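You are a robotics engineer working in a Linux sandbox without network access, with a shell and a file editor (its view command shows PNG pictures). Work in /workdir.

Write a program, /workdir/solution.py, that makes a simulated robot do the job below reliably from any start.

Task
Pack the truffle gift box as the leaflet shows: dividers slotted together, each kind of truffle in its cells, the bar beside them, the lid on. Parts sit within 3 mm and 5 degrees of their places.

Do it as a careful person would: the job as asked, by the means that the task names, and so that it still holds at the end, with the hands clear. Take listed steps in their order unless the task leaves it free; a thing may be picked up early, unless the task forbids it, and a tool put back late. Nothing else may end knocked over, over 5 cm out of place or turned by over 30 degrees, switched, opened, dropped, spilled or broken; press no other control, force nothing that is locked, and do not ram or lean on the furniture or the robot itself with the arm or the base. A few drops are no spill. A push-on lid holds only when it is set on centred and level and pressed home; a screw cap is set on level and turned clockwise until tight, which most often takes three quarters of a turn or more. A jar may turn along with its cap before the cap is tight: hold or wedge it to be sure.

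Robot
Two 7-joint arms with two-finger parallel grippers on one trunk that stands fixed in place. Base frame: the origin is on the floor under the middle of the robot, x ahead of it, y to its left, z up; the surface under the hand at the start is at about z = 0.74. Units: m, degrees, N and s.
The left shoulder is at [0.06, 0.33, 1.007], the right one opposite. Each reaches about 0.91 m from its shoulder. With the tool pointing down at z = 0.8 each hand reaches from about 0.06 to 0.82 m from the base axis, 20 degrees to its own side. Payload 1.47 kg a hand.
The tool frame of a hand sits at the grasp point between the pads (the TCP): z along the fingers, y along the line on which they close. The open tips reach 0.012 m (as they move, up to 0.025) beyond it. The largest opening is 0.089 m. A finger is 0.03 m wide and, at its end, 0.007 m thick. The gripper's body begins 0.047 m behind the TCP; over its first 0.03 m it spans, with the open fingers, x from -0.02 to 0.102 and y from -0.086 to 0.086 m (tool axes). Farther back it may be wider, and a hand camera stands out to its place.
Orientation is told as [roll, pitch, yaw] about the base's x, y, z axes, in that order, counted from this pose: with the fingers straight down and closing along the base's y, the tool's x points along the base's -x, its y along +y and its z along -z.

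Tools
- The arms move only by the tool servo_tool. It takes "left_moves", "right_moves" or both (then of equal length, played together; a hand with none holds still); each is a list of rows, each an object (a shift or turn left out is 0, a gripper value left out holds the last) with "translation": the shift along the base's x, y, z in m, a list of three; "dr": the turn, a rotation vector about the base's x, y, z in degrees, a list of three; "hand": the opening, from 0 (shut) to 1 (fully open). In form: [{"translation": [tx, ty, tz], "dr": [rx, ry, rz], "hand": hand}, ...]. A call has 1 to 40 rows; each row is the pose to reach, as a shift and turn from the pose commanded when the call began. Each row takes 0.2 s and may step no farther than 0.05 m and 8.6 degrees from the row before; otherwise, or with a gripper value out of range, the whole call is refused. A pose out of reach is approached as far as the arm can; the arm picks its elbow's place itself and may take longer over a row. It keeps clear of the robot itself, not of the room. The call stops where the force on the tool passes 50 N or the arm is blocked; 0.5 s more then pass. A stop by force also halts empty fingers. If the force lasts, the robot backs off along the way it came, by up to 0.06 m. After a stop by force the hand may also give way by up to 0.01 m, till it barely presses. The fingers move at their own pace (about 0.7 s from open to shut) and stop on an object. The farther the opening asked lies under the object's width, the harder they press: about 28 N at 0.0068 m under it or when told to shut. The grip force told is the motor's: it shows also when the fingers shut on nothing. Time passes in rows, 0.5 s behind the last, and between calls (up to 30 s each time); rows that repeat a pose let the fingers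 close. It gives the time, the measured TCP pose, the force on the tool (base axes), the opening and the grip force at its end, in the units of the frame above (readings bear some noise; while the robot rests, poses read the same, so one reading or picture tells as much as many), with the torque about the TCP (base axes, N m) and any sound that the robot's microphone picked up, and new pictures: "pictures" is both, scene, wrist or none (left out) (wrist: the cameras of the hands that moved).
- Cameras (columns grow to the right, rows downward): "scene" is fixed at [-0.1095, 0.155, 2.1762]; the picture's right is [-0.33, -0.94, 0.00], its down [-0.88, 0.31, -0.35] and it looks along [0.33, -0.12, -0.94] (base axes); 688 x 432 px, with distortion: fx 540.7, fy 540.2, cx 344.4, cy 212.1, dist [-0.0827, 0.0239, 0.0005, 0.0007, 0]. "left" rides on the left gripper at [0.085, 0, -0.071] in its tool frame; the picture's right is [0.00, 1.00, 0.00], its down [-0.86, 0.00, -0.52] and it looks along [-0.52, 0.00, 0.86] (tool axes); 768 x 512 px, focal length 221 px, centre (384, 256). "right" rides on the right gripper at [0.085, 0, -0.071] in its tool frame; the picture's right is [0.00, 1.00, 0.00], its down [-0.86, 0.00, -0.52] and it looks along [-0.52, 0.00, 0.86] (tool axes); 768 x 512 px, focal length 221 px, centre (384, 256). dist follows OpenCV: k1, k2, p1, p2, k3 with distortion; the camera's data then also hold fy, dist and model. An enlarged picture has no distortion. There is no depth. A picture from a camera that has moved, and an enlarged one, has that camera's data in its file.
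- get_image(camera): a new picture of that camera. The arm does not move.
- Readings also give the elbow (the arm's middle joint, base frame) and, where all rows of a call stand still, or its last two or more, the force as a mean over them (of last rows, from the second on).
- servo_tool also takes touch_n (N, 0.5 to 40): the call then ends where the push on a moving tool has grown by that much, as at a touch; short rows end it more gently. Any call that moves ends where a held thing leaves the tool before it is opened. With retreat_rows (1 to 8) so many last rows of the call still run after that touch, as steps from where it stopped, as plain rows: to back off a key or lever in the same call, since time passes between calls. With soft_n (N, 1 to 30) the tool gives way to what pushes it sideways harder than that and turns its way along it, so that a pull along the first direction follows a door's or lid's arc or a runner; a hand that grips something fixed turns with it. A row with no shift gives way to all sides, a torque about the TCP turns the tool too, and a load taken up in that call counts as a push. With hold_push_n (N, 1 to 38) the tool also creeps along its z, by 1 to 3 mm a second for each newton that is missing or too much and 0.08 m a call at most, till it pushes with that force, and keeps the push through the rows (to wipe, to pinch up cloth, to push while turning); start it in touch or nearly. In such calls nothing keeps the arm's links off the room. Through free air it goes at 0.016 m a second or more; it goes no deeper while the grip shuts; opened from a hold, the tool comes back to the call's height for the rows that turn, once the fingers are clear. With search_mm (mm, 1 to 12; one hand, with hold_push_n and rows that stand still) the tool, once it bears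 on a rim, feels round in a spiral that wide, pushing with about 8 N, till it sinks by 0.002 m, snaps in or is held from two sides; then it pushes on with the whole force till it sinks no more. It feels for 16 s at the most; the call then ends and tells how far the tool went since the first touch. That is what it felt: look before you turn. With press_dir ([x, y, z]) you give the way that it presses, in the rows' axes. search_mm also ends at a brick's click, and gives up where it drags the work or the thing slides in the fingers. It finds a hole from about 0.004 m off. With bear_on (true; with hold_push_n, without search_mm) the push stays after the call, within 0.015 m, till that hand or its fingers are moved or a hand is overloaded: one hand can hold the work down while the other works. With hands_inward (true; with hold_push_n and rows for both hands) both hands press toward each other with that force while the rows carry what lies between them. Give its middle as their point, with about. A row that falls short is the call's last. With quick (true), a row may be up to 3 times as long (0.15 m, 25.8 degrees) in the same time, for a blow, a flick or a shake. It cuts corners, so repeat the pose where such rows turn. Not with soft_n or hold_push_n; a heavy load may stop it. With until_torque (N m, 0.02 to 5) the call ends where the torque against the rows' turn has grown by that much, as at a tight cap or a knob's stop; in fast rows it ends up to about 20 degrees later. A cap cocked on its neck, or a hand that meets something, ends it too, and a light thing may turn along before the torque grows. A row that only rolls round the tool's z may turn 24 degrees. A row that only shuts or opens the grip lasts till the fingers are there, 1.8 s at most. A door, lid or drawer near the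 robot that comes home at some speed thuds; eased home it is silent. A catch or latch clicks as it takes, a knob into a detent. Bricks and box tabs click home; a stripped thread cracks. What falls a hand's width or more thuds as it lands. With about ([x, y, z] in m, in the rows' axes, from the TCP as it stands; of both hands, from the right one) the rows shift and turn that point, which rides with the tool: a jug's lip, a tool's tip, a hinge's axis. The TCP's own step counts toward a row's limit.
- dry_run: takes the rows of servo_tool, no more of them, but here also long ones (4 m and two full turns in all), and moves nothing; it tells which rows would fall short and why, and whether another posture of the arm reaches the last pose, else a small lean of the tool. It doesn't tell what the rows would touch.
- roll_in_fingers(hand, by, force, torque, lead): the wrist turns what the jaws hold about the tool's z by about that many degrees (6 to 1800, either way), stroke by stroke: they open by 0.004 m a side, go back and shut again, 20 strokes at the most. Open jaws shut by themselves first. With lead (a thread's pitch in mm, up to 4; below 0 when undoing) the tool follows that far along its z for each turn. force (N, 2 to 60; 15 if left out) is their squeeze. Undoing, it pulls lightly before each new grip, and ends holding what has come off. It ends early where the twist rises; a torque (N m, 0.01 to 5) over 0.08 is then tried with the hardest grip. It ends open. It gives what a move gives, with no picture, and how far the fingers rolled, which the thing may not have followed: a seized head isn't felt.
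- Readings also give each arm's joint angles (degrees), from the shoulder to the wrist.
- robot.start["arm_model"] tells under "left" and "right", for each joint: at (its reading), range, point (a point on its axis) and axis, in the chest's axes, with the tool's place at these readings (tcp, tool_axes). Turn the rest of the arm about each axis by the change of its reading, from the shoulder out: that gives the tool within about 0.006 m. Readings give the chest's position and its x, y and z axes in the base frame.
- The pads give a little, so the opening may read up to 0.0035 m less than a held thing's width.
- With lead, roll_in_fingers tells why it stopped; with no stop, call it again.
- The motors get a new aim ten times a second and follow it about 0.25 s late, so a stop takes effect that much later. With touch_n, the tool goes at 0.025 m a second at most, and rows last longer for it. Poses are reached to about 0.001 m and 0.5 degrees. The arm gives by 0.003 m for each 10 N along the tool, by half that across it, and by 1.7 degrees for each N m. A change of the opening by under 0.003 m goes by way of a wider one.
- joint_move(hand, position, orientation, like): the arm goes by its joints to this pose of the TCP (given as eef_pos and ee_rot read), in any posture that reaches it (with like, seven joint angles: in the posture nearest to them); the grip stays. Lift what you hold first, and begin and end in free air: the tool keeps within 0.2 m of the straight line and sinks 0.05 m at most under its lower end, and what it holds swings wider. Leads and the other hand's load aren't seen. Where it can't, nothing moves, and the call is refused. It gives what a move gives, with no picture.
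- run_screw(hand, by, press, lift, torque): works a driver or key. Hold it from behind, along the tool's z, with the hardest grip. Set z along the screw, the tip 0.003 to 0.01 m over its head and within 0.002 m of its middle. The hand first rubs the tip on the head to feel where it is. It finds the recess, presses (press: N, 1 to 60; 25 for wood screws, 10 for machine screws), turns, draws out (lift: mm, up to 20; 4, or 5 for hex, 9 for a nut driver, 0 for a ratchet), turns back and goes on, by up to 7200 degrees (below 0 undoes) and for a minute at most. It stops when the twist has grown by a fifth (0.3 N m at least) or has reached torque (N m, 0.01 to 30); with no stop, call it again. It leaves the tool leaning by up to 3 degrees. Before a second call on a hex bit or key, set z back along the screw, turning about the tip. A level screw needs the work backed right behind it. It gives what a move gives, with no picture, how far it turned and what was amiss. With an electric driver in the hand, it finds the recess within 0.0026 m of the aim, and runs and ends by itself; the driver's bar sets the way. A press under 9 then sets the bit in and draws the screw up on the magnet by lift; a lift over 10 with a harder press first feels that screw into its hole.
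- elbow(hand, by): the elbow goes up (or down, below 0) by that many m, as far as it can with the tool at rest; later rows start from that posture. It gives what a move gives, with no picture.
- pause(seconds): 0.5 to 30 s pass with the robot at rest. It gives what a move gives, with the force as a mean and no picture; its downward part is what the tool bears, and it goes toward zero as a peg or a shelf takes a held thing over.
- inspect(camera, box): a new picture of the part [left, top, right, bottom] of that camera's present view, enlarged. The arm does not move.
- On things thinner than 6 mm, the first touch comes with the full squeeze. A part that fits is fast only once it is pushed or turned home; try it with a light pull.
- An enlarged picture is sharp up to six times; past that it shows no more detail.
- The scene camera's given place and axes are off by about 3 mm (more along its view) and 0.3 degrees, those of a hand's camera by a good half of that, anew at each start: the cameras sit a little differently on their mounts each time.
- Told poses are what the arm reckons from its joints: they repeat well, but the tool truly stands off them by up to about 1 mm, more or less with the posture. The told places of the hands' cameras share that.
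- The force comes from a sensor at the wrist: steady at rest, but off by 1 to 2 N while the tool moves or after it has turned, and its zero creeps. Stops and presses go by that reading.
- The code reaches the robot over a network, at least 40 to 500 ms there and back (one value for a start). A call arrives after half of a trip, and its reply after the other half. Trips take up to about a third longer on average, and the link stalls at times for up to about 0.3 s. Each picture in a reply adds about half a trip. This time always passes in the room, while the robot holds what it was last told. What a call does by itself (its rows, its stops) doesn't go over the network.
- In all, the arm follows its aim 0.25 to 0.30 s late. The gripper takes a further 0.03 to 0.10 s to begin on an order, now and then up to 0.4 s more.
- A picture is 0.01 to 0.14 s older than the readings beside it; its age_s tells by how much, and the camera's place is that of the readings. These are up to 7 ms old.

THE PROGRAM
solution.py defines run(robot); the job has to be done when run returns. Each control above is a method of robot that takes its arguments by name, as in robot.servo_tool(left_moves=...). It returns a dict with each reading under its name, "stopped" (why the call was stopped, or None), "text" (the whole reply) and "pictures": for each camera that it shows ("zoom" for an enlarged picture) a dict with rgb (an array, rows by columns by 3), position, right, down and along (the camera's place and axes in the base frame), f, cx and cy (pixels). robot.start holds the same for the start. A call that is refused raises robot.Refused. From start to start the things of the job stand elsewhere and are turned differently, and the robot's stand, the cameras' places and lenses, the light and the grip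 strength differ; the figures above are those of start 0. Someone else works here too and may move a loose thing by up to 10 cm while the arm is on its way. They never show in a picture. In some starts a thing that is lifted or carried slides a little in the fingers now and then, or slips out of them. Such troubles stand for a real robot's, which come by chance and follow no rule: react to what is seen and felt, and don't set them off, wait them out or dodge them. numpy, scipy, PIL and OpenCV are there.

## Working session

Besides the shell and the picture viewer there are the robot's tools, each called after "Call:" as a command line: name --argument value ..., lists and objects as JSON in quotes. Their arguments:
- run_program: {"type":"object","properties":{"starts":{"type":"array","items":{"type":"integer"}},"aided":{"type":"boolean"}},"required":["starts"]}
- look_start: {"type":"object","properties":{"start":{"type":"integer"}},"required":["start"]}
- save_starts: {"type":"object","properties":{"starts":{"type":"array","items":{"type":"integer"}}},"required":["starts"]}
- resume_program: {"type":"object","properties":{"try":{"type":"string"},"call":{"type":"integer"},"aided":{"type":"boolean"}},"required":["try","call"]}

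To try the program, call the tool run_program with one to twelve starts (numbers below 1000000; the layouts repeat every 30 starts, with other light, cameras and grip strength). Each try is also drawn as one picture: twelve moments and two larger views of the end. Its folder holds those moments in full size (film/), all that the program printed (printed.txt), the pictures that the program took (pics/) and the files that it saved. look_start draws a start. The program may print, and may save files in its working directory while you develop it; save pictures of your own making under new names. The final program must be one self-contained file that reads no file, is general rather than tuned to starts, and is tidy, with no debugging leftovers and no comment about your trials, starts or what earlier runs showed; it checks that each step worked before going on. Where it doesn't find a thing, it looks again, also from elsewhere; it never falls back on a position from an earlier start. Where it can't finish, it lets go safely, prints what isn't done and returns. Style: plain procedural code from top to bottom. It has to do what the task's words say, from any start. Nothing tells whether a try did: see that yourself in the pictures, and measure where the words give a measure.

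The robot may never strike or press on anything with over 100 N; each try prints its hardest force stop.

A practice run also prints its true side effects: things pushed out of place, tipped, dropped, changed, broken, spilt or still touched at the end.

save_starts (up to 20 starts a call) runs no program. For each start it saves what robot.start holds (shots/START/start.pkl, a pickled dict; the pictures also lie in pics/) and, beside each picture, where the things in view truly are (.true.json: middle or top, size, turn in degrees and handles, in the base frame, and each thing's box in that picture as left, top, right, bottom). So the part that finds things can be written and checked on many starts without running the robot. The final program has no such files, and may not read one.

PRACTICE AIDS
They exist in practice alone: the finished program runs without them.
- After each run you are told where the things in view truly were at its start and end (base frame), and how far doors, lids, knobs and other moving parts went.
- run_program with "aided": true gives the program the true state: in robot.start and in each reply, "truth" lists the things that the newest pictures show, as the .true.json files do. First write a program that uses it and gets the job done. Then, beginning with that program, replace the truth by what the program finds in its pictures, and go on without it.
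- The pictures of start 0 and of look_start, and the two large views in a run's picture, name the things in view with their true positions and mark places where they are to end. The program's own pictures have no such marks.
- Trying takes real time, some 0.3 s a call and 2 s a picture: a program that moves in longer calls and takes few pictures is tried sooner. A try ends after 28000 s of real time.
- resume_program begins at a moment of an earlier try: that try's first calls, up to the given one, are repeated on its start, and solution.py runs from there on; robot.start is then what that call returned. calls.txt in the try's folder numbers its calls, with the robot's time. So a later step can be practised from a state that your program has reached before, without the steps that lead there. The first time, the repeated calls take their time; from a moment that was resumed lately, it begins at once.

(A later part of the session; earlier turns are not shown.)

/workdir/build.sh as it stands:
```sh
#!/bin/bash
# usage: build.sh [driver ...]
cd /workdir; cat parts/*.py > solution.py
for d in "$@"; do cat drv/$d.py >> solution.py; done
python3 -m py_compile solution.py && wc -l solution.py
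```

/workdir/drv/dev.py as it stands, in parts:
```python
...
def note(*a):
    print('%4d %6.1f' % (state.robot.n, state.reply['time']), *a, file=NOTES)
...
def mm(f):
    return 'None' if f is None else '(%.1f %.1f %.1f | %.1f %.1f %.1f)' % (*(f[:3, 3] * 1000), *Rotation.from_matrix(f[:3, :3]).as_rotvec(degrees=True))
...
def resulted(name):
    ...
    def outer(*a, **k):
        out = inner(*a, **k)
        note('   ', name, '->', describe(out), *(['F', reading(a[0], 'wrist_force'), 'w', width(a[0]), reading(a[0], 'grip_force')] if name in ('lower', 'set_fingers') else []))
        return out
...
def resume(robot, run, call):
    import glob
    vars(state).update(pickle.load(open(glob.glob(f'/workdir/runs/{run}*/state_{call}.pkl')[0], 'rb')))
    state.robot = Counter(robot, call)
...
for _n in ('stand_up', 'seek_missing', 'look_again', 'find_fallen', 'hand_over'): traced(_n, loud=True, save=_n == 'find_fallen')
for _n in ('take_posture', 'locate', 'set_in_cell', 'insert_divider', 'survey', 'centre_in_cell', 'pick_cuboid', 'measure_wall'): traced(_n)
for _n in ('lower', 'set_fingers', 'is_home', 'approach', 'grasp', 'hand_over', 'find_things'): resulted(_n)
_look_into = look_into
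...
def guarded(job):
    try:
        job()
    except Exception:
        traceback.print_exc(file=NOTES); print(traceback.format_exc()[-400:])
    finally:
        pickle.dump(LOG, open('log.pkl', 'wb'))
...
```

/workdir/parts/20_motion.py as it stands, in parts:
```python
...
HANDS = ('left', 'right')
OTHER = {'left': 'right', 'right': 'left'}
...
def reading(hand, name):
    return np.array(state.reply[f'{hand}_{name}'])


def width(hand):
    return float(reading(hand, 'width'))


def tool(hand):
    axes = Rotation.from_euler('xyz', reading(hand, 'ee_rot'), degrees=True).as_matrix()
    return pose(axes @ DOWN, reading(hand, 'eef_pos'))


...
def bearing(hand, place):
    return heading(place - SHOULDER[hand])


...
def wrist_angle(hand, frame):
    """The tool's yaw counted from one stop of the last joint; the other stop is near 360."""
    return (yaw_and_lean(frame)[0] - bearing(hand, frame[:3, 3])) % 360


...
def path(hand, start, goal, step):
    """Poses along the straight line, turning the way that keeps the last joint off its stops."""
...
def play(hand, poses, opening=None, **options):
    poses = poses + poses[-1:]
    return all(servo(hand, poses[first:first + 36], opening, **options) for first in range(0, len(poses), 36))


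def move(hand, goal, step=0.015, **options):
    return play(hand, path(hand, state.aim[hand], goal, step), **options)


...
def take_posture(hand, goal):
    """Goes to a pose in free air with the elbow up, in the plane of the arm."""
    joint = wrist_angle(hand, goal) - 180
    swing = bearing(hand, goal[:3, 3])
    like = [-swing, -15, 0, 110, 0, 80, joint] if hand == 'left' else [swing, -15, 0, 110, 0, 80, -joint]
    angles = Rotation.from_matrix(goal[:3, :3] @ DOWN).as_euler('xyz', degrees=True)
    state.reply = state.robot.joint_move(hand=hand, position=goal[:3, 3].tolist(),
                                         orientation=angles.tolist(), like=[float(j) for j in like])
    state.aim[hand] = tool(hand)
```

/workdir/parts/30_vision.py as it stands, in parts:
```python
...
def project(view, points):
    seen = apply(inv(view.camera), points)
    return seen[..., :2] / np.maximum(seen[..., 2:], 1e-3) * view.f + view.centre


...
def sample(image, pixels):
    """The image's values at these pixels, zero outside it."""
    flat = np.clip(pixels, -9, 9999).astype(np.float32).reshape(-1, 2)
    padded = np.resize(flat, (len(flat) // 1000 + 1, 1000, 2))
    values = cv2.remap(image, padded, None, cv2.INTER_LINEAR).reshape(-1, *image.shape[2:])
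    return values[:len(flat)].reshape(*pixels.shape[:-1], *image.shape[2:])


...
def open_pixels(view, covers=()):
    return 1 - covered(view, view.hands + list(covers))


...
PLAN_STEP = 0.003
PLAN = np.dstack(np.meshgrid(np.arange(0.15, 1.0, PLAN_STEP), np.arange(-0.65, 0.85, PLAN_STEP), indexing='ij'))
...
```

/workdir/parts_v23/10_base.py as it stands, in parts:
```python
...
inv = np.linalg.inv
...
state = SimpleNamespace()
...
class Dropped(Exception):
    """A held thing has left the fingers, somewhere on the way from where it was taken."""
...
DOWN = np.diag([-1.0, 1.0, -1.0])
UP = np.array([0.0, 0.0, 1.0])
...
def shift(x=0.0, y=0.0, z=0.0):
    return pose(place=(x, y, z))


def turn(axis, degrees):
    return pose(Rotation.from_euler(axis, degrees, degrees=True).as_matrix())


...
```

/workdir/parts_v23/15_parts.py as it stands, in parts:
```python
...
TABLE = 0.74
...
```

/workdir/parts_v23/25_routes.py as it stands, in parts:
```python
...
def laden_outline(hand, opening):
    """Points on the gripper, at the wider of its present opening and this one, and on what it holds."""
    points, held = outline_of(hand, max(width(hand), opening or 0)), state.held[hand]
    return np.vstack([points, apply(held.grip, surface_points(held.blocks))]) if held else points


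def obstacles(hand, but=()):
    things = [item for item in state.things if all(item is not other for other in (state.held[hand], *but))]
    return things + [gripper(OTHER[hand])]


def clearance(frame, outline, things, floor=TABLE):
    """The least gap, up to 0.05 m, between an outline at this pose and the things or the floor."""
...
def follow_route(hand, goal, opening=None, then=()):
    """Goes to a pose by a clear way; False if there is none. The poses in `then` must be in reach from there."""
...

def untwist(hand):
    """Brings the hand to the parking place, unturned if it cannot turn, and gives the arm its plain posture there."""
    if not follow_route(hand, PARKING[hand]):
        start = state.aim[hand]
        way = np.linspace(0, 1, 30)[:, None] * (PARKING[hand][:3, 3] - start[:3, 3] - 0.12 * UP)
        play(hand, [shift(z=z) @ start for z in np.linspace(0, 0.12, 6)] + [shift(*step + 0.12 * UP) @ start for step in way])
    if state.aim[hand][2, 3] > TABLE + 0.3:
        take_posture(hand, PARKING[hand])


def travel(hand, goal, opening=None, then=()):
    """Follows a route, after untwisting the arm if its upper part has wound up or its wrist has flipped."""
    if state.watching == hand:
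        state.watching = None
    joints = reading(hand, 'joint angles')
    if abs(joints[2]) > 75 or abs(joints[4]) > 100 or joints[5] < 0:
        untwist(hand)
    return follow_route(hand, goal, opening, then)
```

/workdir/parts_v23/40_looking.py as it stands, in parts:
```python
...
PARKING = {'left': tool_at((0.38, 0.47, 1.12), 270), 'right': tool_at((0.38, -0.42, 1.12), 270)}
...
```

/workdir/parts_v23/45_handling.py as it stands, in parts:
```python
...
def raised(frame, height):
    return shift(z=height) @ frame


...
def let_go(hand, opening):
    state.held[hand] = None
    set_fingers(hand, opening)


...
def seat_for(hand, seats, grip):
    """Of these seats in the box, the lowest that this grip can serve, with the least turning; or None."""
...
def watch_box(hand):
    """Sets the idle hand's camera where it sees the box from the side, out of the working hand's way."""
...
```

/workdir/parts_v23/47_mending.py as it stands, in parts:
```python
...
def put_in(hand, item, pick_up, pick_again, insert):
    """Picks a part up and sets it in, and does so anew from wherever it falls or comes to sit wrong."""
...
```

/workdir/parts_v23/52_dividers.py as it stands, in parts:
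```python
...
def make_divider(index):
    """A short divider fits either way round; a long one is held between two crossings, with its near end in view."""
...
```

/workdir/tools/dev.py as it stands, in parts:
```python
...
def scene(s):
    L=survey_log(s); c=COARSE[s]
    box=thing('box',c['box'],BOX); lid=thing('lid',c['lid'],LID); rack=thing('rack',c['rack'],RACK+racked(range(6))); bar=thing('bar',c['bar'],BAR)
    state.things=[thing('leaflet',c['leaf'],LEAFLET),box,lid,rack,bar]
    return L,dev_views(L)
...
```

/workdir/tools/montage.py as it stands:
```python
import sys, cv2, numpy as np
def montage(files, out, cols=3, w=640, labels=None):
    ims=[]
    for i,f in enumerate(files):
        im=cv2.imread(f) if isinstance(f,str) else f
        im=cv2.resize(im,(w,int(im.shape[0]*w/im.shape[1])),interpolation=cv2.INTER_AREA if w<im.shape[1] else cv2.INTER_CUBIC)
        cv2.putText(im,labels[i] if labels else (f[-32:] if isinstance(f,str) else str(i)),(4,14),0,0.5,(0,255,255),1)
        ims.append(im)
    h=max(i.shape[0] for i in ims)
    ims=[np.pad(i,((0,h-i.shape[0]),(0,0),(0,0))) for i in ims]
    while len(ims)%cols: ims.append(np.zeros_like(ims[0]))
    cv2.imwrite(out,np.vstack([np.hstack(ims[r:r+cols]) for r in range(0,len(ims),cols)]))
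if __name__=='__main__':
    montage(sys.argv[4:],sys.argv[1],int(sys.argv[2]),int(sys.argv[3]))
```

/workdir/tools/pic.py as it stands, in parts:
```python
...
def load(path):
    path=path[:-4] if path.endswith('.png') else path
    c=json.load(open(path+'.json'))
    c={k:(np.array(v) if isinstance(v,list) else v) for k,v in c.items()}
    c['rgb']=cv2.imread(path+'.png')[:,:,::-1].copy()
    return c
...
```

```bash
cd /workdir && cat runs/024_start26/notes.txt | cut -c1-200; grep -n "put_in\|calibrate\|withdraw" runs/023_start26/notes.txt | cut -c1-20,100-; python3 - <<'E'
import pickle
s=pickle.load(open('/workdir/shots/26/start.pkl','rb'))
for h in ('left','right'):
    m=s['arm_model'][h]
    print(h,{k:v for k,v in m.items() if k!='joints'} if isinstance(m,dict) else m)
    for j in m['joints']: print(j)
E
grep -h -o "j \[.*\]" runs/023_start26/notes.txt | head
```

```text
  65  120.0 [  87.4   40.7 -135.7  113.1   27.2   97.4   37.9] [0.104  0.169  1.2539]
  65  120.0 > take_posture left (380.0 470.0 1120.0 | 127.3 127.3 0.0)
  66  120.0 (0, 0, 0) it found no way there; nothing moved
  66  120.0 > take_posture left (380.0 470.0 1180.0 | 127.3 127.3 0.0)
  67  120.0 (0, 0, 0.06) it found no way there; nothing moved
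  67  120.0 > take_posture left (480.0 470.0 1120.0 | 127.3 127.3 0.0)
  68  120.0 (0.1, 0, 0) it found no way there; nothing moved
  68  120.0 > take_posture left (480.0 470.0 1180.0 | 127.3 127.3 0.0)
  69  120.0 (0.1, 0, 0.06) it found no way there; nothing moved
  69  120.0 > take_posture left (320.0 470.0 1120.0 | 127.3 127.3 0.0)
  70  120.0 (-0.06, 0, 0) it found no way there; nothing moved
  70  120.0 > take_posture left (480.0 350.0 1120.0 | 127.3 127.3 0.0)
  71  120.0 (0.1, -0.12, 0) it found no way there; nothing moved
  71  120.0 > take_posture left (380.0 350.0 1120.0 | 127.3 127.3 0.0)
  72  120.0 (0, -0.12, 0) it found no way there; nothing moved
  72  120.0 > take_posture left (530.0 470.0 1070.0 | 127.3 127.3 0.0)
  73  120.0 (0.15, 0, -0.05) it found no way there; nothing moved
10:  21   29.0 > cal
12:  36   57.7 > cal
18:  65  102.7 > put j [50, -24, -65, 120, -22, 72, -117]
26:  75  120.0 > wit
31:  85  149.3 > wit
left {'at': [38.5, -18.09, -14.57, 118.68, -4.7, 78.97, -154.32], 'range': [[-175.0, 175.0], [-116.0, 118.0], [-175.0, 175.0], [-3.0, 181.0], [-175.0, 175.0], [-95.0, 178.0], [-175.0, 175.0]], 'point': [[0.06, 0.33, 0.0], [0.06, 0.33, 0.0], [-0.0112, 0.3866, 0.2785], [0.0348, 0.3669, 0.2943], [0.3542, 0.2214, 0.3042], [0.3542, 0.2214, 0.3042], [0.4228, 0.1888, 0.2071]], 'axis': [[0.0, 0.0, -1.0], [0.6226, 0.7826, 0.0], [0.243, -0.1933, -0.9506], [0.4154, 0.9063, -0.0781], [-0.8857, 0.4225, 0.1925], [0.431, 0.9024, 0.0022], [0.0001, -0.0025, 1.0]], 'slides': [False, False, False, False, False, False, False], 'tcp': [0.4228, 0.1892, 0.0573], 'tool_axes': [[-1.0, -0.0027, 0.0001], [-0.0027, 1.0, 0.0025], [-0.0001, 0.0025, -1.0]]}
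j [28, 30, 17, 46, -9, 104, -139]
j [-18, -24, -4, 115, -2, 89, 68]
j [50, -24, -65, 120, -22, 72, -117]
j [87, 41, -136, 113, 27, 97, 38]
j [-16, -59, 16, 154, 41, 97, 65]Traceback (most recent call last):
  File "<stdin>", line 6, in <module>
KeyError: 'joints'
```

```bash
cd /workdir && cat > drv/e9.py <<'E'
def job(robot):
    resume(robot, '023_start26', 65)
    state.reply = robot.start; state.aim = {h: tool(h) for h in HANDS}
    def show(x): note(x, reading('left','joint angles'), reading('left','elbow'), mm(tool('left')))
    show('start')
    goal = shift(0.08, 0, 0) @ PARKING['left']
    move('left', goal); show('out')
    state.reply = robot.elbow(hand='left', by=0.2); show('elbow'); note(state.reply['text'][:200])
    try:
        take_posture('left', goal); show('ok')
    except robot.Refused as e:
        note(e)
def run(robot): guarded(lambda: job(robot))
E
./build.sh dev e9
```

```text
1920 solution.py
```

Call:
resume_program --try "023_start26" --call 74 --aided true

```text
start 26: the program ran to its end; ended at 124 s after 3 calls; force stops 0; side effects: gb short0 is still touched; picture: runs/025_start26/film.png
truly, at the start (base frame, m): gift box middle [0.476, 0.082, 0.753], turned -86.0 degrees; short card divider middle [0.567, 0.448, 0.755], turned -107.0 degrees; short card divider middle [0.599, 0.438, 0.755], turned -107.0 degrees; short card divider middle [0.63, 0.428, 0.755], turned -107.0 degrees; short card divider middle [0.662, 0.419, 0.755], turned -107.0 degrees; long card divider middle [0.693, 0.408, 0.755], turned -107.0 degrees; long card divider middle [0.725, 0.398, 0.755], turned -107.0 degrees; cocoa truffle middle [0.41, -0.127, 0.762], turned -93.0 degrees; cocoa truffle middle [0.469, -0.122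, 0.762], turned 57.0 degrees; cocoa truffle middle [0.536, -0.114, 0.762], turned 10.0 degrees; coconut truffle middle [0.328, -0.175, 0.756], turned -83.0 degrees; coconut truffle middle [0.466, -0.209, 0.762], turned 89.0 degrees; coconut truffle middle [0.535, -0.197, 0.762], turned -93.0 degrees; pistachio truffle middle [0.324, -0.232, 0.756], turned -135.0 degrees; pistachio truffle middle [0.457, -0.264, 0.762], turned 164.0 degrees; pistachio truffle middle [0.548, -0.257, 0.762], turned -89.0 degrees
truly, at the end (base frame, m): gift box middle [0.476, 0.082, 0.753], turned -86.0 degrees; short card divider middle [0.46, 0.471, 1.096], turned 89.0 degrees; short card divider middle [0.599, 0.438, 0.755], turned -107.0 degrees; short card divider middle [0.631, 0.428, 0.755], turned -107.0 degrees; short card divider middle [0.662, 0.418, 0.755], turned -107.0 degrees; long card divider middle [0.693, 0.408, 0.755], turned -107.0 degrees; long card divider middle [0.725, 0.398, 0.755], turned -107.0 degrees; cocoa truffle middle [0.41, -0.127, 0.762], turned -93.0 degrees; cocoa truffle middle [0.469, -0.122, 0.762], turned 57.0 degrees; cocoa truffle middle [0.536, -0.114, 0.762], turned 10.0 degrees; coconut truffle middle [0.328, -0.175, 0.756], turned -83.0 degrees; coconut truffle middle [0.466, -0.209, 0.762], turned 89.0 degrees; coconut truffle middle [0.535, -0.197, 0.762], turned -93.0 degrees; pistachio truffle middle [0.324, -0.232, 0.756], turned -135.0 degrees; pistachio truffle middle [0.457, -0.264, 0.762], turned 164.0 degrees; pistachio truffle middle [0.548, -0.257, 0.762], turned -89.0 degrees
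```

```bash
cd /workdir && cat runs/025_start26/notes.txt | cut -c1-220
```

```text
  65  120.0 start [  87.4   40.7 -135.7  113.1   27.2   97.4   37.9] [0.104  0.169  1.2539] (380.5 469.7 1119.9 | -126.9 -127.4 -0.1)
  66  122.2 out [  79.2   29.5 -119.2  101.3   25.4   93.3   47.9] [0.1279 0.2191 1.2747] (459.5 470.5 1120.4 | -127.5 -126.8 -0.7)
  66  123.7 elbow [ 109.5   14.2 -136.3  102.     9.6   88.5   61.7] [0.0819 0.2849 1.2999] (459.4 470.8 1120.5 | -127.4 -126.7 -0.0)
  66  123.7 time: 123.7
left_eef_pos: [0.4594, 0.4708, 1.1205]
left_ee_rot: [-0.2, 0.2, -90.3]
left_wrist_force: [-0.1, -0.1, -0.4]
left_ft_torque: [0.01, 0.0, 0.0]
left_width: 0.0027
left_grip_force: 20.4
left_j
  66  123.7 > take_posture left (460.0 470.0 1120.0 | 127.3 127.3 0.0)
  67  123.7 it found no way there; nothing moved
```

```bash
cd /workdir && cat > drv/e9.py <<'E'
def job(robot):
    resume(robot, '023_start26', 65)
    state.reply = robot.start; state.aim = {h: tool(h) for h in HANDS}
    def show(x): note(x, reading('left','joint angles'), reading('left','elbow'), mm(tool('left')))
    show('start')
    goal = PARKING['left']; hand='left'
    like = np.array([-bearing(hand, goal[:3,3]), -15, 0, 110, 0, 80, wrist_angle(hand, goal)-180])
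    j0 = reading('left','joint angles')
    angles = Rotation.from_matrix(goal[:3, :3] @ DOWN).as_euler('xyz', degrees=True)
    for f in (0,0.2,0.4,0.6,0.8,1):
        try:
            state.reply = robot.joint_move(hand=hand, position=goal[:3, 3].tolist(), orientation=angles.tolist(), like=(j0+f*(like-j0)).tolist()); show(f)
        except robot.Refused as e:
            note(f, e)
def run(robot): guarded(lambda: job(robot))
E
./build.sh dev e9
```

```text
1922 solution.py
```

Call:
resume_program --try "023_start26" --call 74 --aided true

```text
start 26: the program ran to its end; ended at 123 s after 6 calls; force stops 0; side effects: gb short0 is still touched; picture: runs/026_start26/film.png
truly, at the start (base frame, m): gift box middle [0.476, 0.082, 0.753], turned -86.0 degrees; short card divider middle [0.567, 0.448, 0.755], turned -107.0 degrees; short card divider middle [0.599, 0.438, 0.755], turned -107.0 degrees; short card divider middle [0.63, 0.428, 0.755], turned -107.0 degrees; short card divider middle [0.662, 0.419, 0.755], turned -107.0 degrees; long card divider middle [0.693, 0.408, 0.755], turned -107.0 degrees; long card divider middle [0.725, 0.398, 0.755], turned -107.0 degrees; cocoa truffle middle [0.41, -0.127, 0.762], turned -93.0 degrees; cocoa truffle middle [0.469, -0.122, 0.762], turned 57.0 degrees; cocoa truffle middle [0.536, -0.114, 0.762], turned 10.0 degrees; coconut truffle middle [0.328, -0.175, 0.756], turned -83.0 degrees; coconut truffle middle [0.466, -0.209, 0.762], turned 89.0 degrees; coconut truffle middle [0.535, -0.197, 0.762], turned -93.0 degrees; pistachio truffle middle [0.324, -0.232, 0.756], turned -135.0 degrees; pistachio truffle middle [0.457, -0.264, 0.762], turned 164.0 degrees; pistachio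 truffle middle [0.548, -0.257, 0.762], turned -89.0 degrees
truly, at the end (base frame, m): gift box middle [0.476, 0.082, 0.753], turned -86.0 degrees; short card divider middle [0.38, 0.47, 1.096], turned 90.0 degrees; short card divider middle [0.599, 0.438, 0.755], turned -107.0 degrees; short card divider middle [0.631, 0.428, 0.755], turned -107.0 degrees; short card divider middle [0.662, 0.418, 0.755], turned -107.0 degrees; long card divider middle [0.693, 0.408, 0.755], turned -107.0 degrees; long card divider middle [0.725, 0.398, 0.755], turned -107.0 degrees; cocoa truffle middle [0.41, -0.127, 0.762], turned -93.0 degrees; cocoa truffle middle [0.469, -0.122, 0.762], turned 57.0 degrees; cocoa truffle middle [0.536, -0.114, 0.762], turned 10.0 degrees; coconut truffle middle [0.328, -0.175, 0.756], turned -83.0 degrees; coconut truffle middle [0.466, -0.209, 0.762], turned 89.0 degrees; coconut truffle middle [0.535, -0.197, 0.762], turned -93.0 degrees; pistachio truffle middle [0.324, -0.232, 0.756], turned -135.0 degrees; pistachio truffle middle [0.457, -0.264, 0.762], turned 164.0 degrees; pistachio truffle middle [0.548, -0.257, 0.762], turned -89.0 degrees
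```

```bash
cd /workdir && cat runs/026_start26/notes.txt | cut -c1-220
```

```text
  65  120.0 start [  87.4   40.7 -135.7  113.1   27.2   97.4   37.9] [0.104  0.169  1.2539] (380.5 469.7 1119.9 | -126.9 -127.4 -0.1)
  65  121.0 0 [  86.4   41.5 -135.5  113.2   27.8   98.    37.1] [0.1069 0.1671 1.2507] (380.0 469.3 1120.1 | -127.1 -127.3 0.0)
  65  122.1 0.2 [  83.5   43.3 -134.6  112.9   29.5   99.1   35.3] [0.1169 0.161  1.245 ] (379.8 469.6 1120.2 | -126.9 -127.4 -0.1)
  65  122.1 0.4 it found no way there; nothing moved
  65  122.1 0.6 it found no way there; nothing moved
  65  122.1 0.8 it found no way there; nothing moved
  65  122.1 1 it found no way there; nothing moved
```

```bash
cd /workdir && python3 - <<'E'
def sub(f,a,b):
    s=open(f).read(); assert s.count(a)==1,(f,a,s.count(a)); open(f,'w').write(s.replace(a,b))
s=open('parts/25_routes.py').read()
a=s.index('def untwist'); b=s.index('def travel')
s=s[:a]+'''def untwist(hand):
    """Gives the arm its plain posture high over the table: far out if the upper arm leans forward, else near."""
    for out in (0.2, 0) if reading(hand, 'joint angles')[1] > 0 else (0, 0.2):
        start, goal = state.aim[hand], shift(out) @ PARKING[hand]
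        if not follow_route(hand, goal):
            lift = max(0, min(0.12, goal[2, 3] - start[2, 3])) * UP
            way = np.vstack([np.linspace(0, lift, 6), np.linspace(lift, goal[:3, 3] - start[:3, 3], 30)])
            play(hand, [shift(*step) @ start for step in way])
        if state.aim[hand][2, 3] > TABLE + 0.3 and take_posture(hand, goal):
            return


'''+s[b:]
open('parts/25_routes.py','w').write(s)
sub('parts/20_motion.py','''    """Goes to a pose in free air with the elbow up, in the plane of the arm."""''','''    """Goes to a pose in free air with the elbow up, in the plane of the arm; False if the joints find no way."""''')
sub('parts/20_motion.py','''    state.reply = state.robot.joint_move(hand=hand, position=goal[:3, 3].tolist(),
                                         orientation=angles.tolist(), like=[float(j) for j in like])
    state.aim[hand] = tool(hand)
''','''    try:
        state.reply = state.robot.joint_move(hand=hand, position=goal[:3, 3].tolist(),
                                             orientation=angles.tolist(), like=[float(j) for j in like])
    except state.robot.Refused:
        return False
    state.aim[hand] = tool(hand)
    return True
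''')
sub('drv/dev.py',"for _n in ('lower', 'set_fingers',","for _n in ('take_posture', 'lower', 'set_fingers',")
sub('drv/dev.py',"for _n in ('take_posture', 'locate',","for _n in ('locate',")
sub('drv/dev.py',"if name in ('lower', 'set_fingers') else []))","if name in ('lower', 'set_fingers') else [np.round(reading(a[0], 'joint angles'))] if name == 'take_posture' else []))")
E
cat > drv/e9.py <<'E'
def job(robot):
    resume(robot, '023_start26', 65)
    state.reply = robot.start; state.aim = {h: tool(h) for h in HANDS}
    def show(x): note(x, reading('left','joint angles'), reading('left','elbow'), mm(tool('left')))
    show('start')
    untwist('left'); show('end')
def run(robot): guarded(lambda: job(robot))
E
./build.sh dev e9
```

```text
1920 solution.py
```

Call:
resume_program --try "023_start26" --call 74 --aided true

```text
start 26: the program ran to its end; ended at 125 s after 3 calls; force stops 0; side effects: gb short0 is still touched; picture: runs/027_start26/film.png
truly, at the start (base frame, m): gift box middle [0.476, 0.082, 0.753], turned -86.0 degrees; short card divider middle [0.567, 0.448, 0.755], turned -107.0 degrees; short card divider middle [0.599, 0.438, 0.755], turned -107.0 degrees; short card divider middle [0.63, 0.428, 0.755], turned -107.0 degrees; short card divider middle [0.662, 0.419, 0.755], turned -107.0 degrees; long card divider middle [0.693, 0.408, 0.755], turned -107.0 degrees; long card divider middle [0.725, 0.398, 0.755], turned -107.0 degrees; cocoa truffle middle [0.41, -0.127, 0.762], turned -93.0 degrees; cocoa truffle middle [0.469, -0.122, 0.762], turned 57.0 degrees; cocoa truffle middle [0.536, -0.114, 0.762], turned 10.0 degrees; coconut truffle middle [0.328, -0.175, 0.756], turned -83.0 degrees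; coconut truffle middle [0.466, -0.209, 0.762], turned 89.0 degrees; coconut truffle middle [0.535, -0.197, 0.762], turned -93.0 degrees; pistachio truffle middle [0.324, -0.232, 0.756], turned -135.0 degrees; pistachio truffle middle [0.457, -0.264, 0.762], turned 164.0 degrees; pistachio truffle middle [0.548, -0.257, 0.762], turned -89.0 degrees
truly, at the end (base frame, m): gift box middle [0.476, 0.082, 0.753], turned -86.0 degrees; short card divider middle [0.581, 0.47, 1.096], turned 90.0 degrees; short card divider middle [0.599, 0.438, 0.755], turned -107.0 degrees; short card divider middle [0.631, 0.428, 0.755], turned -107.0 degrees; short card divider middle [0.662, 0.418, 0.755], turned -107.0 degrees; long card divider middle [0.693, 0.408, 0.755], turned -107.0 degrees; long card divider middle [0.725, 0.398, 0.755], turned -107.0 degrees; cocoa truffle middle [0.41, -0.127, 0.762], turned -93.0 degrees; cocoa truffle middle [0.469, -0.122, 0.762], turned 57.0 degrees; cocoa truffle middle [0.536, -0.114, 0.762], turned 10.0 degrees; coconut truffle middle [0.328, -0.175, 0.756], turned -83.0 degrees; coconut truffle middle [0.466, -0.209, 0.762], turned 89.0 degrees; coconut truffle middle [0.535, -0.197, 0.762], turned -93.0 degrees; pistachio truffle middle [0.324, -0.232, 0.756], turned -135.0 degrees; pistachio truffle middle [0.457, -0.264, 0.762], turned 164.0 degrees; pistachio truffle middle [0.548, -0.257, 0.762], turned -89.0 degrees
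```

```bash
cd /workdir && cat runs/027_start26/notes.txt | cut -c1-220
```

```text
  65  120.0 start [  87.4   40.7 -135.7  113.1   27.2   97.4   37.9] [0.104  0.169  1.2539] (380.5 469.7 1119.9 | -126.9 -127.4 -0.1)
  68  125.0     take_posture -> True [-12.  14.  -3.  74.   1.  92.  75.]
  68  125.0 end [-12.5  14.2  -3.2  74.1   0.7  91.7  74.7] [0.1788 0.359  1.2779] (580.3 470.2 1119.5 | -127.1 -127.5 -0.2)
```

```bash
cd /workdir && cat > drv/drop.py <<'E'


DROPS = []
def dropping(inner, hover):
    def outer(hand, item):
        if DROPS and DROPS[0] is None: DROPS.pop(0)
        elif DROPS:
            part, dx, dy, yaw = DROPS.pop(0)
            watch_box(OTHER[hand])
            seat = seat_for(hand, item.seats, inv(item.grip))
            goal = state.box.frame @ seat @ shift(z=hover) @ inv(item.grip)
            way = path(hand, state.aim[hand], goal, 0.005)
            at = shift(dx, dy, 0) @ way[int(part * (len(way) - 1))] @ turn('z', yaw)
            while clearance(at, laden_outline(hand, 0.04), obstacles(hand)) < 0.008: at = raised(at, 0.005)
            travel(hand, at)
            frame = item.frame.copy()
            let_go(hand, width(hand) + 0.02)
            item.frame[:3, 3] = (frame[:3, 3] + item.taken_at) / 2
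            note('LET FALL at', mm(frame))
            raise Dropped(item)
        return inner(hand, item)
    return outer
insert_divider = dropping(insert_divider, 0.04)
insert_bar = dropping(insert_bar, 0.042)
set_lid_on = dropping(set_lid_on, 0.04)
E
cat > drv/e9.py <<'E'
def job(robot):
    resume(robot, '023_start26', 65)
    DROPS.extend([(0.5, 0, 0, 0)])
    put_in('left', make_divider(0), pick_divider, pick_cuboid, insert_divider)
def run(robot): guarded(lambda: job(robot))
E
./build.sh dev drop e9
```

```text
1943 solution.py
```

Call:
resume_program --try "023_start26" --call 65 --aided true

```text
start 26: the program ran to its end; ended at 214 s after 67 calls; force stops 0; side effects: none; picture: runs/028_start26/film.png
truly, at the start (base frame, m): gift box middle [0.476, 0.082, 0.753], turned -86.0 degrees; short card divider middle [0.567, 0.448, 0.755], turned -107.0 degrees; short card divider middle [0.599, 0.438, 0.755], turned -107.0 degrees; short card divider middle [0.63, 0.428, 0.755], turned -107.0 degrees; short card divider middle [0.662, 0.419, 0.755], turned -107.0 degrees; long card divider middle [0.693, 0.408, 0.755], turned -107.0 degrees; long card divider middle [0.725, 0.398, 0.755], turned -107.0 degrees; cocoa truffle middle [0.41, -0.127, 0.762], turned -93.0 degrees; cocoa truffle middle [0.469, -0.122, 0.762], turned 57.0 degrees; cocoa truffle middle [0.536, -0.114, 0.762], turned 10.0 degrees; coconut truffle middle [0.328, -0.175, 0.756], turned -83.0 degrees; coconut truffle middle [0.466, -0.209, 0.762], turned 89.0 degrees; coconut truffle middle [0.535, -0.197, 0.762], turned -93.0 degrees; pistachio truffle middle [0.324, -0.232, 0.756], turned -135.0 degrees; pistachio truffle middle [0.457, -0.264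, 0.762], turned 164.0 degrees; pistachio truffle middle [0.548, -0.257, 0.762], turned -89.0 degrees
truly, at the end (base frame, m): gift box middle [0.476, 0.083, 0.753], turned -86.0 degrees; short card divider middle [0.472, 0.149, 0.755], turned -176.0 degrees; short card divider middle [0.599, 0.438, 0.755], turned -108.0 degrees; short card divider middle [0.631, 0.428, 0.755], turned -108.0 degrees; short card divider middle [0.662, 0.418, 0.755], turned -108.0 degrees; long card divider middle [0.694, 0.407, 0.755], turned -107.0 degrees; long card divider middle [0.725, 0.397, 0.755], turned -107.0 degrees; cocoa truffle middle [0.41, -0.127, 0.762], turned -93.0 degrees; cocoa truffle middle [0.469, -0.122, 0.762], turned 57.0 degrees; cocoa truffle middle [0.536, -0.114, 0.762], turned 10.0 degrees; coconut truffle middle [0.328, -0.175, 0.756], turned -83.0 degrees; coconut truffle middle [0.466, -0.209, 0.762], turned 89.0 degrees; coconut truffle middle [0.535, -0.197, 0.762], turned -93.0 degrees; pistachio truffle middle [0.324, -0.232, 0.756], turned -135.0 degrees; pistachio truffle middle [0.457, -0.264, 0.762], turned 164.0 degrees; pistachio truffle middle [0.548, -0.257, 0.762], turned -89.0 degrees
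81 DROPPED divider (543.3 373.0 767.7 | 0.5 0.7 -142.1)
The divider slipped out of the fingers.
81 > find_fallen left divider j [-11, 11, 16, 129, -5, 41, -135]
104 > hand_over left divider 0 [2]
```

```bash
cd /workdir && cat runs/028_start26/notes.txt | cut -c1-220 | head -80
```

```text
  65  102.7 > put_in left divider <function pick_divid <function traced.<lo <function dropping.< j [50, -24, -65, 120, -22, 72, -117]
  67  105.8     approach -> (0.0 -82.5 39.8 | 180.0 -0.0 0.0)
  68  105.8   fit rack [0] 0.92 (0.2 1.0 0.8 | 0.2 0.1 0.1)
  70  109.6     lower -> -0.0002 F [-0.1  0.   0. ] w 0.0145 0.0
  71  111.0     set_fingers -> 0.0027 F [-0.1  0.3  0.7] w 0.0027 19.4
  71  111.0     grasp -> True
  75  119.6     take_posture -> False [  88.   40. -136.  113.   27.   97.   38.]
  78  124.7     take_posture -> True [-13.  14.  -3.  74.   1.  92.  75.]
  81  133.5     set_fingers -> 0.0229 F [0.1 0.3 0.6] w 0.0229 0.2
  81  133.5 LET FALL at (518.3 297.1 790.1 | 0.5 0.7 -142.1)
  81  133.5 !! DROPPED divider (543.3 373.0 767.7 | 0.5 0.7 -142.1)
  81  133.5 !! > find_fallen left divider j [-11, 11, 16, 129, -5, 41, -135]
  89  145.8   colour divider [1, 2] 1.55 (527.0 287.6 744.1 | -52.3 104.7 -88.2)
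  98  160.9   colour divider [3, 4, 5] 2.18 (530.4 289.5 741.5 | 83.7 42.0 40.9)
  98  160.9   right way [1.8186 0.611  0.611  1.8186] (530.4 289.5 741.5 | 83.7 42.0 40.9)
  98  160.9 > pick_cuboid left divider
 100  166.1     approach -> (54.0 24.8 10.0 | 90.0 -0.0 0.0)
 102  167.2   STOP stopped in row 7 (left hand): the force on the tool changed 
 102  169.5     lower -> -0.0008 F [-0.5  0.6  1.5] w 0.0309 0.0
 103  170.9     set_fingers -> 0.0199 F [ 0.2 -0.4  0.9] w 0.0199 23.2
 103  170.9     grasp -> True
 104  172.8 !! > hand_over left divider 0 [2]
 110  180.4   fit divider [6, 7] 0.97 (-1.3 0.3 -0.3 | -0.4 -0.2 -0.1)
 112  184.9     lower -> -0.0000 F [-0.1  0.1  0.1] w 0.0141 0.1
 113  186.2     set_fingers -> 0.0032 F [0. 0. 0.] w 0.0032 20.0
 113  186.2     grasp -> True
 114  187.6     set_fingers -> 0.0313 F [ 0.1 -0.1 -0.1] w 0.0313 0.0
 115  189.5     hand_over -> True
 115  189.5 > insert_divider right divider
 118  196.2     take_posture -> True [-14.  14.  -2.  74.   0.  92.  75.]
 125  202.2   fit box [9, 10] 0.84 (0.3 0.4 0.2 | -0.0 -0.1 0.0)
 125  202.2   fit divider [9, 10] 0.97 (0.3 0.6 0.3 | 0.2 0.3 0.0)
 125  202.2   fit divider [9] 1.00 (0.0 0.0 0.0 | 0.0 0.0 0.0)
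 127  206.1   STOP stopped in row 8 (right hand): the force on the tool changed
 127  208.6     lower -> 0.0011 F [0.  0.  0.7] w 0.0027 20.4
 128  208.6   STOP stopped in row 3 (right hand): the force on the tool changed
 128  210.1     lower -> 0.0049 F [-0.1 -0.2  0.8] w 0.0027 20.1
 129  211.4     set_fingers -> 0.0141 F [ 0.  -0.2 -0.1] w 0.0141 0.2
 132  213.0   fit box [11, 12] 0.83 (-0.6 -0.0 -0.1 | 0.1 0.1 -0.1)
 132  213.0   fit divider [11, 12] 0.97 (0.0 0.3 0.1 | 0.5 0.0 -0.0)
 132  213.0     is_home -> True
```

View /workdir/runs/028_start26/film.png

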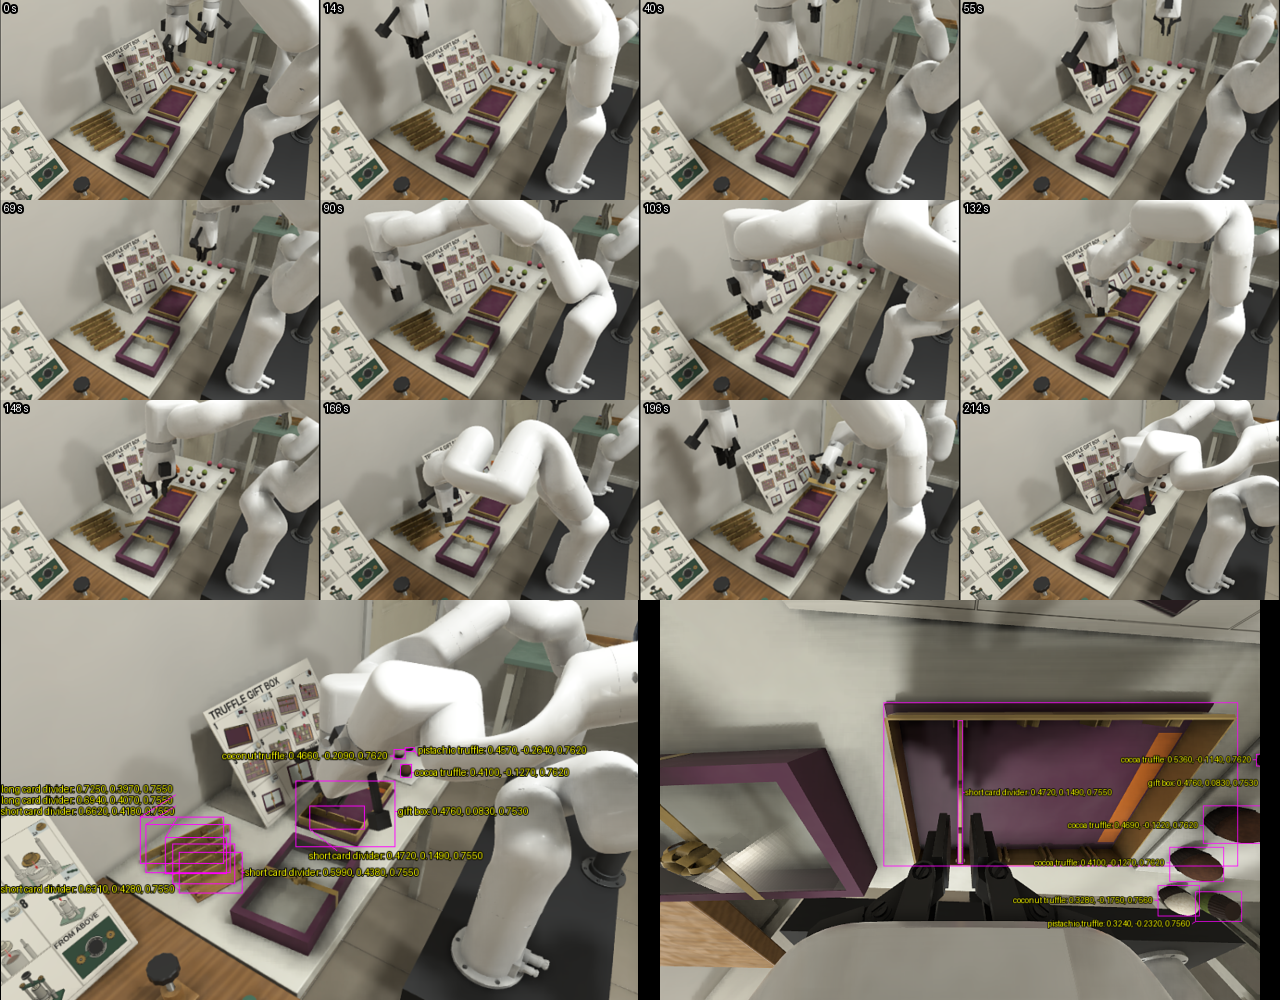

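```bash
cd /workdir && cat > /tmp/p.py <<'E'
exec(open('tools/dev.py').read())
ims=[]
for s in (0,2,11,14,19,22,25,26):
    L,V=scene(s); V=V[:5]
    pts=np.dstack([PLAN,np.full(PLAN.shape[:2],TABLE)])
    tot,cnt=0,1e-3
    for v in V:
        m=open_pixels(v); b=sample(np.dstack([v.rgb*m[...,None],m]),project(v,pts)); tot=tot+b[...,:3]; cnt=cnt+b[...,3:]
    im=np.ascontiguousarray(np.clip(tot/cnt,0,255).astype(np.uint8)[::-1,::-1,::-1])
    for x in (0.2,0.3,0.5): r=int((1.0-x)/PLAN_STEP); cv2.line(im,(0,r),(499,r),(0,0,255),1)
    for y in (-0.4,0,0.6): c=int((0.85-y)/PLAN_STEP); cv2.line(im,(c,0),(c,283),(0,0,255),1)
    ims.append(im)
montage(ims,'view/a.png',3,500,[str(s) for s in (0,2,11,14,19,22,25,26)])
E
python3 /tmp/p.py
```

```text
(no output)
```

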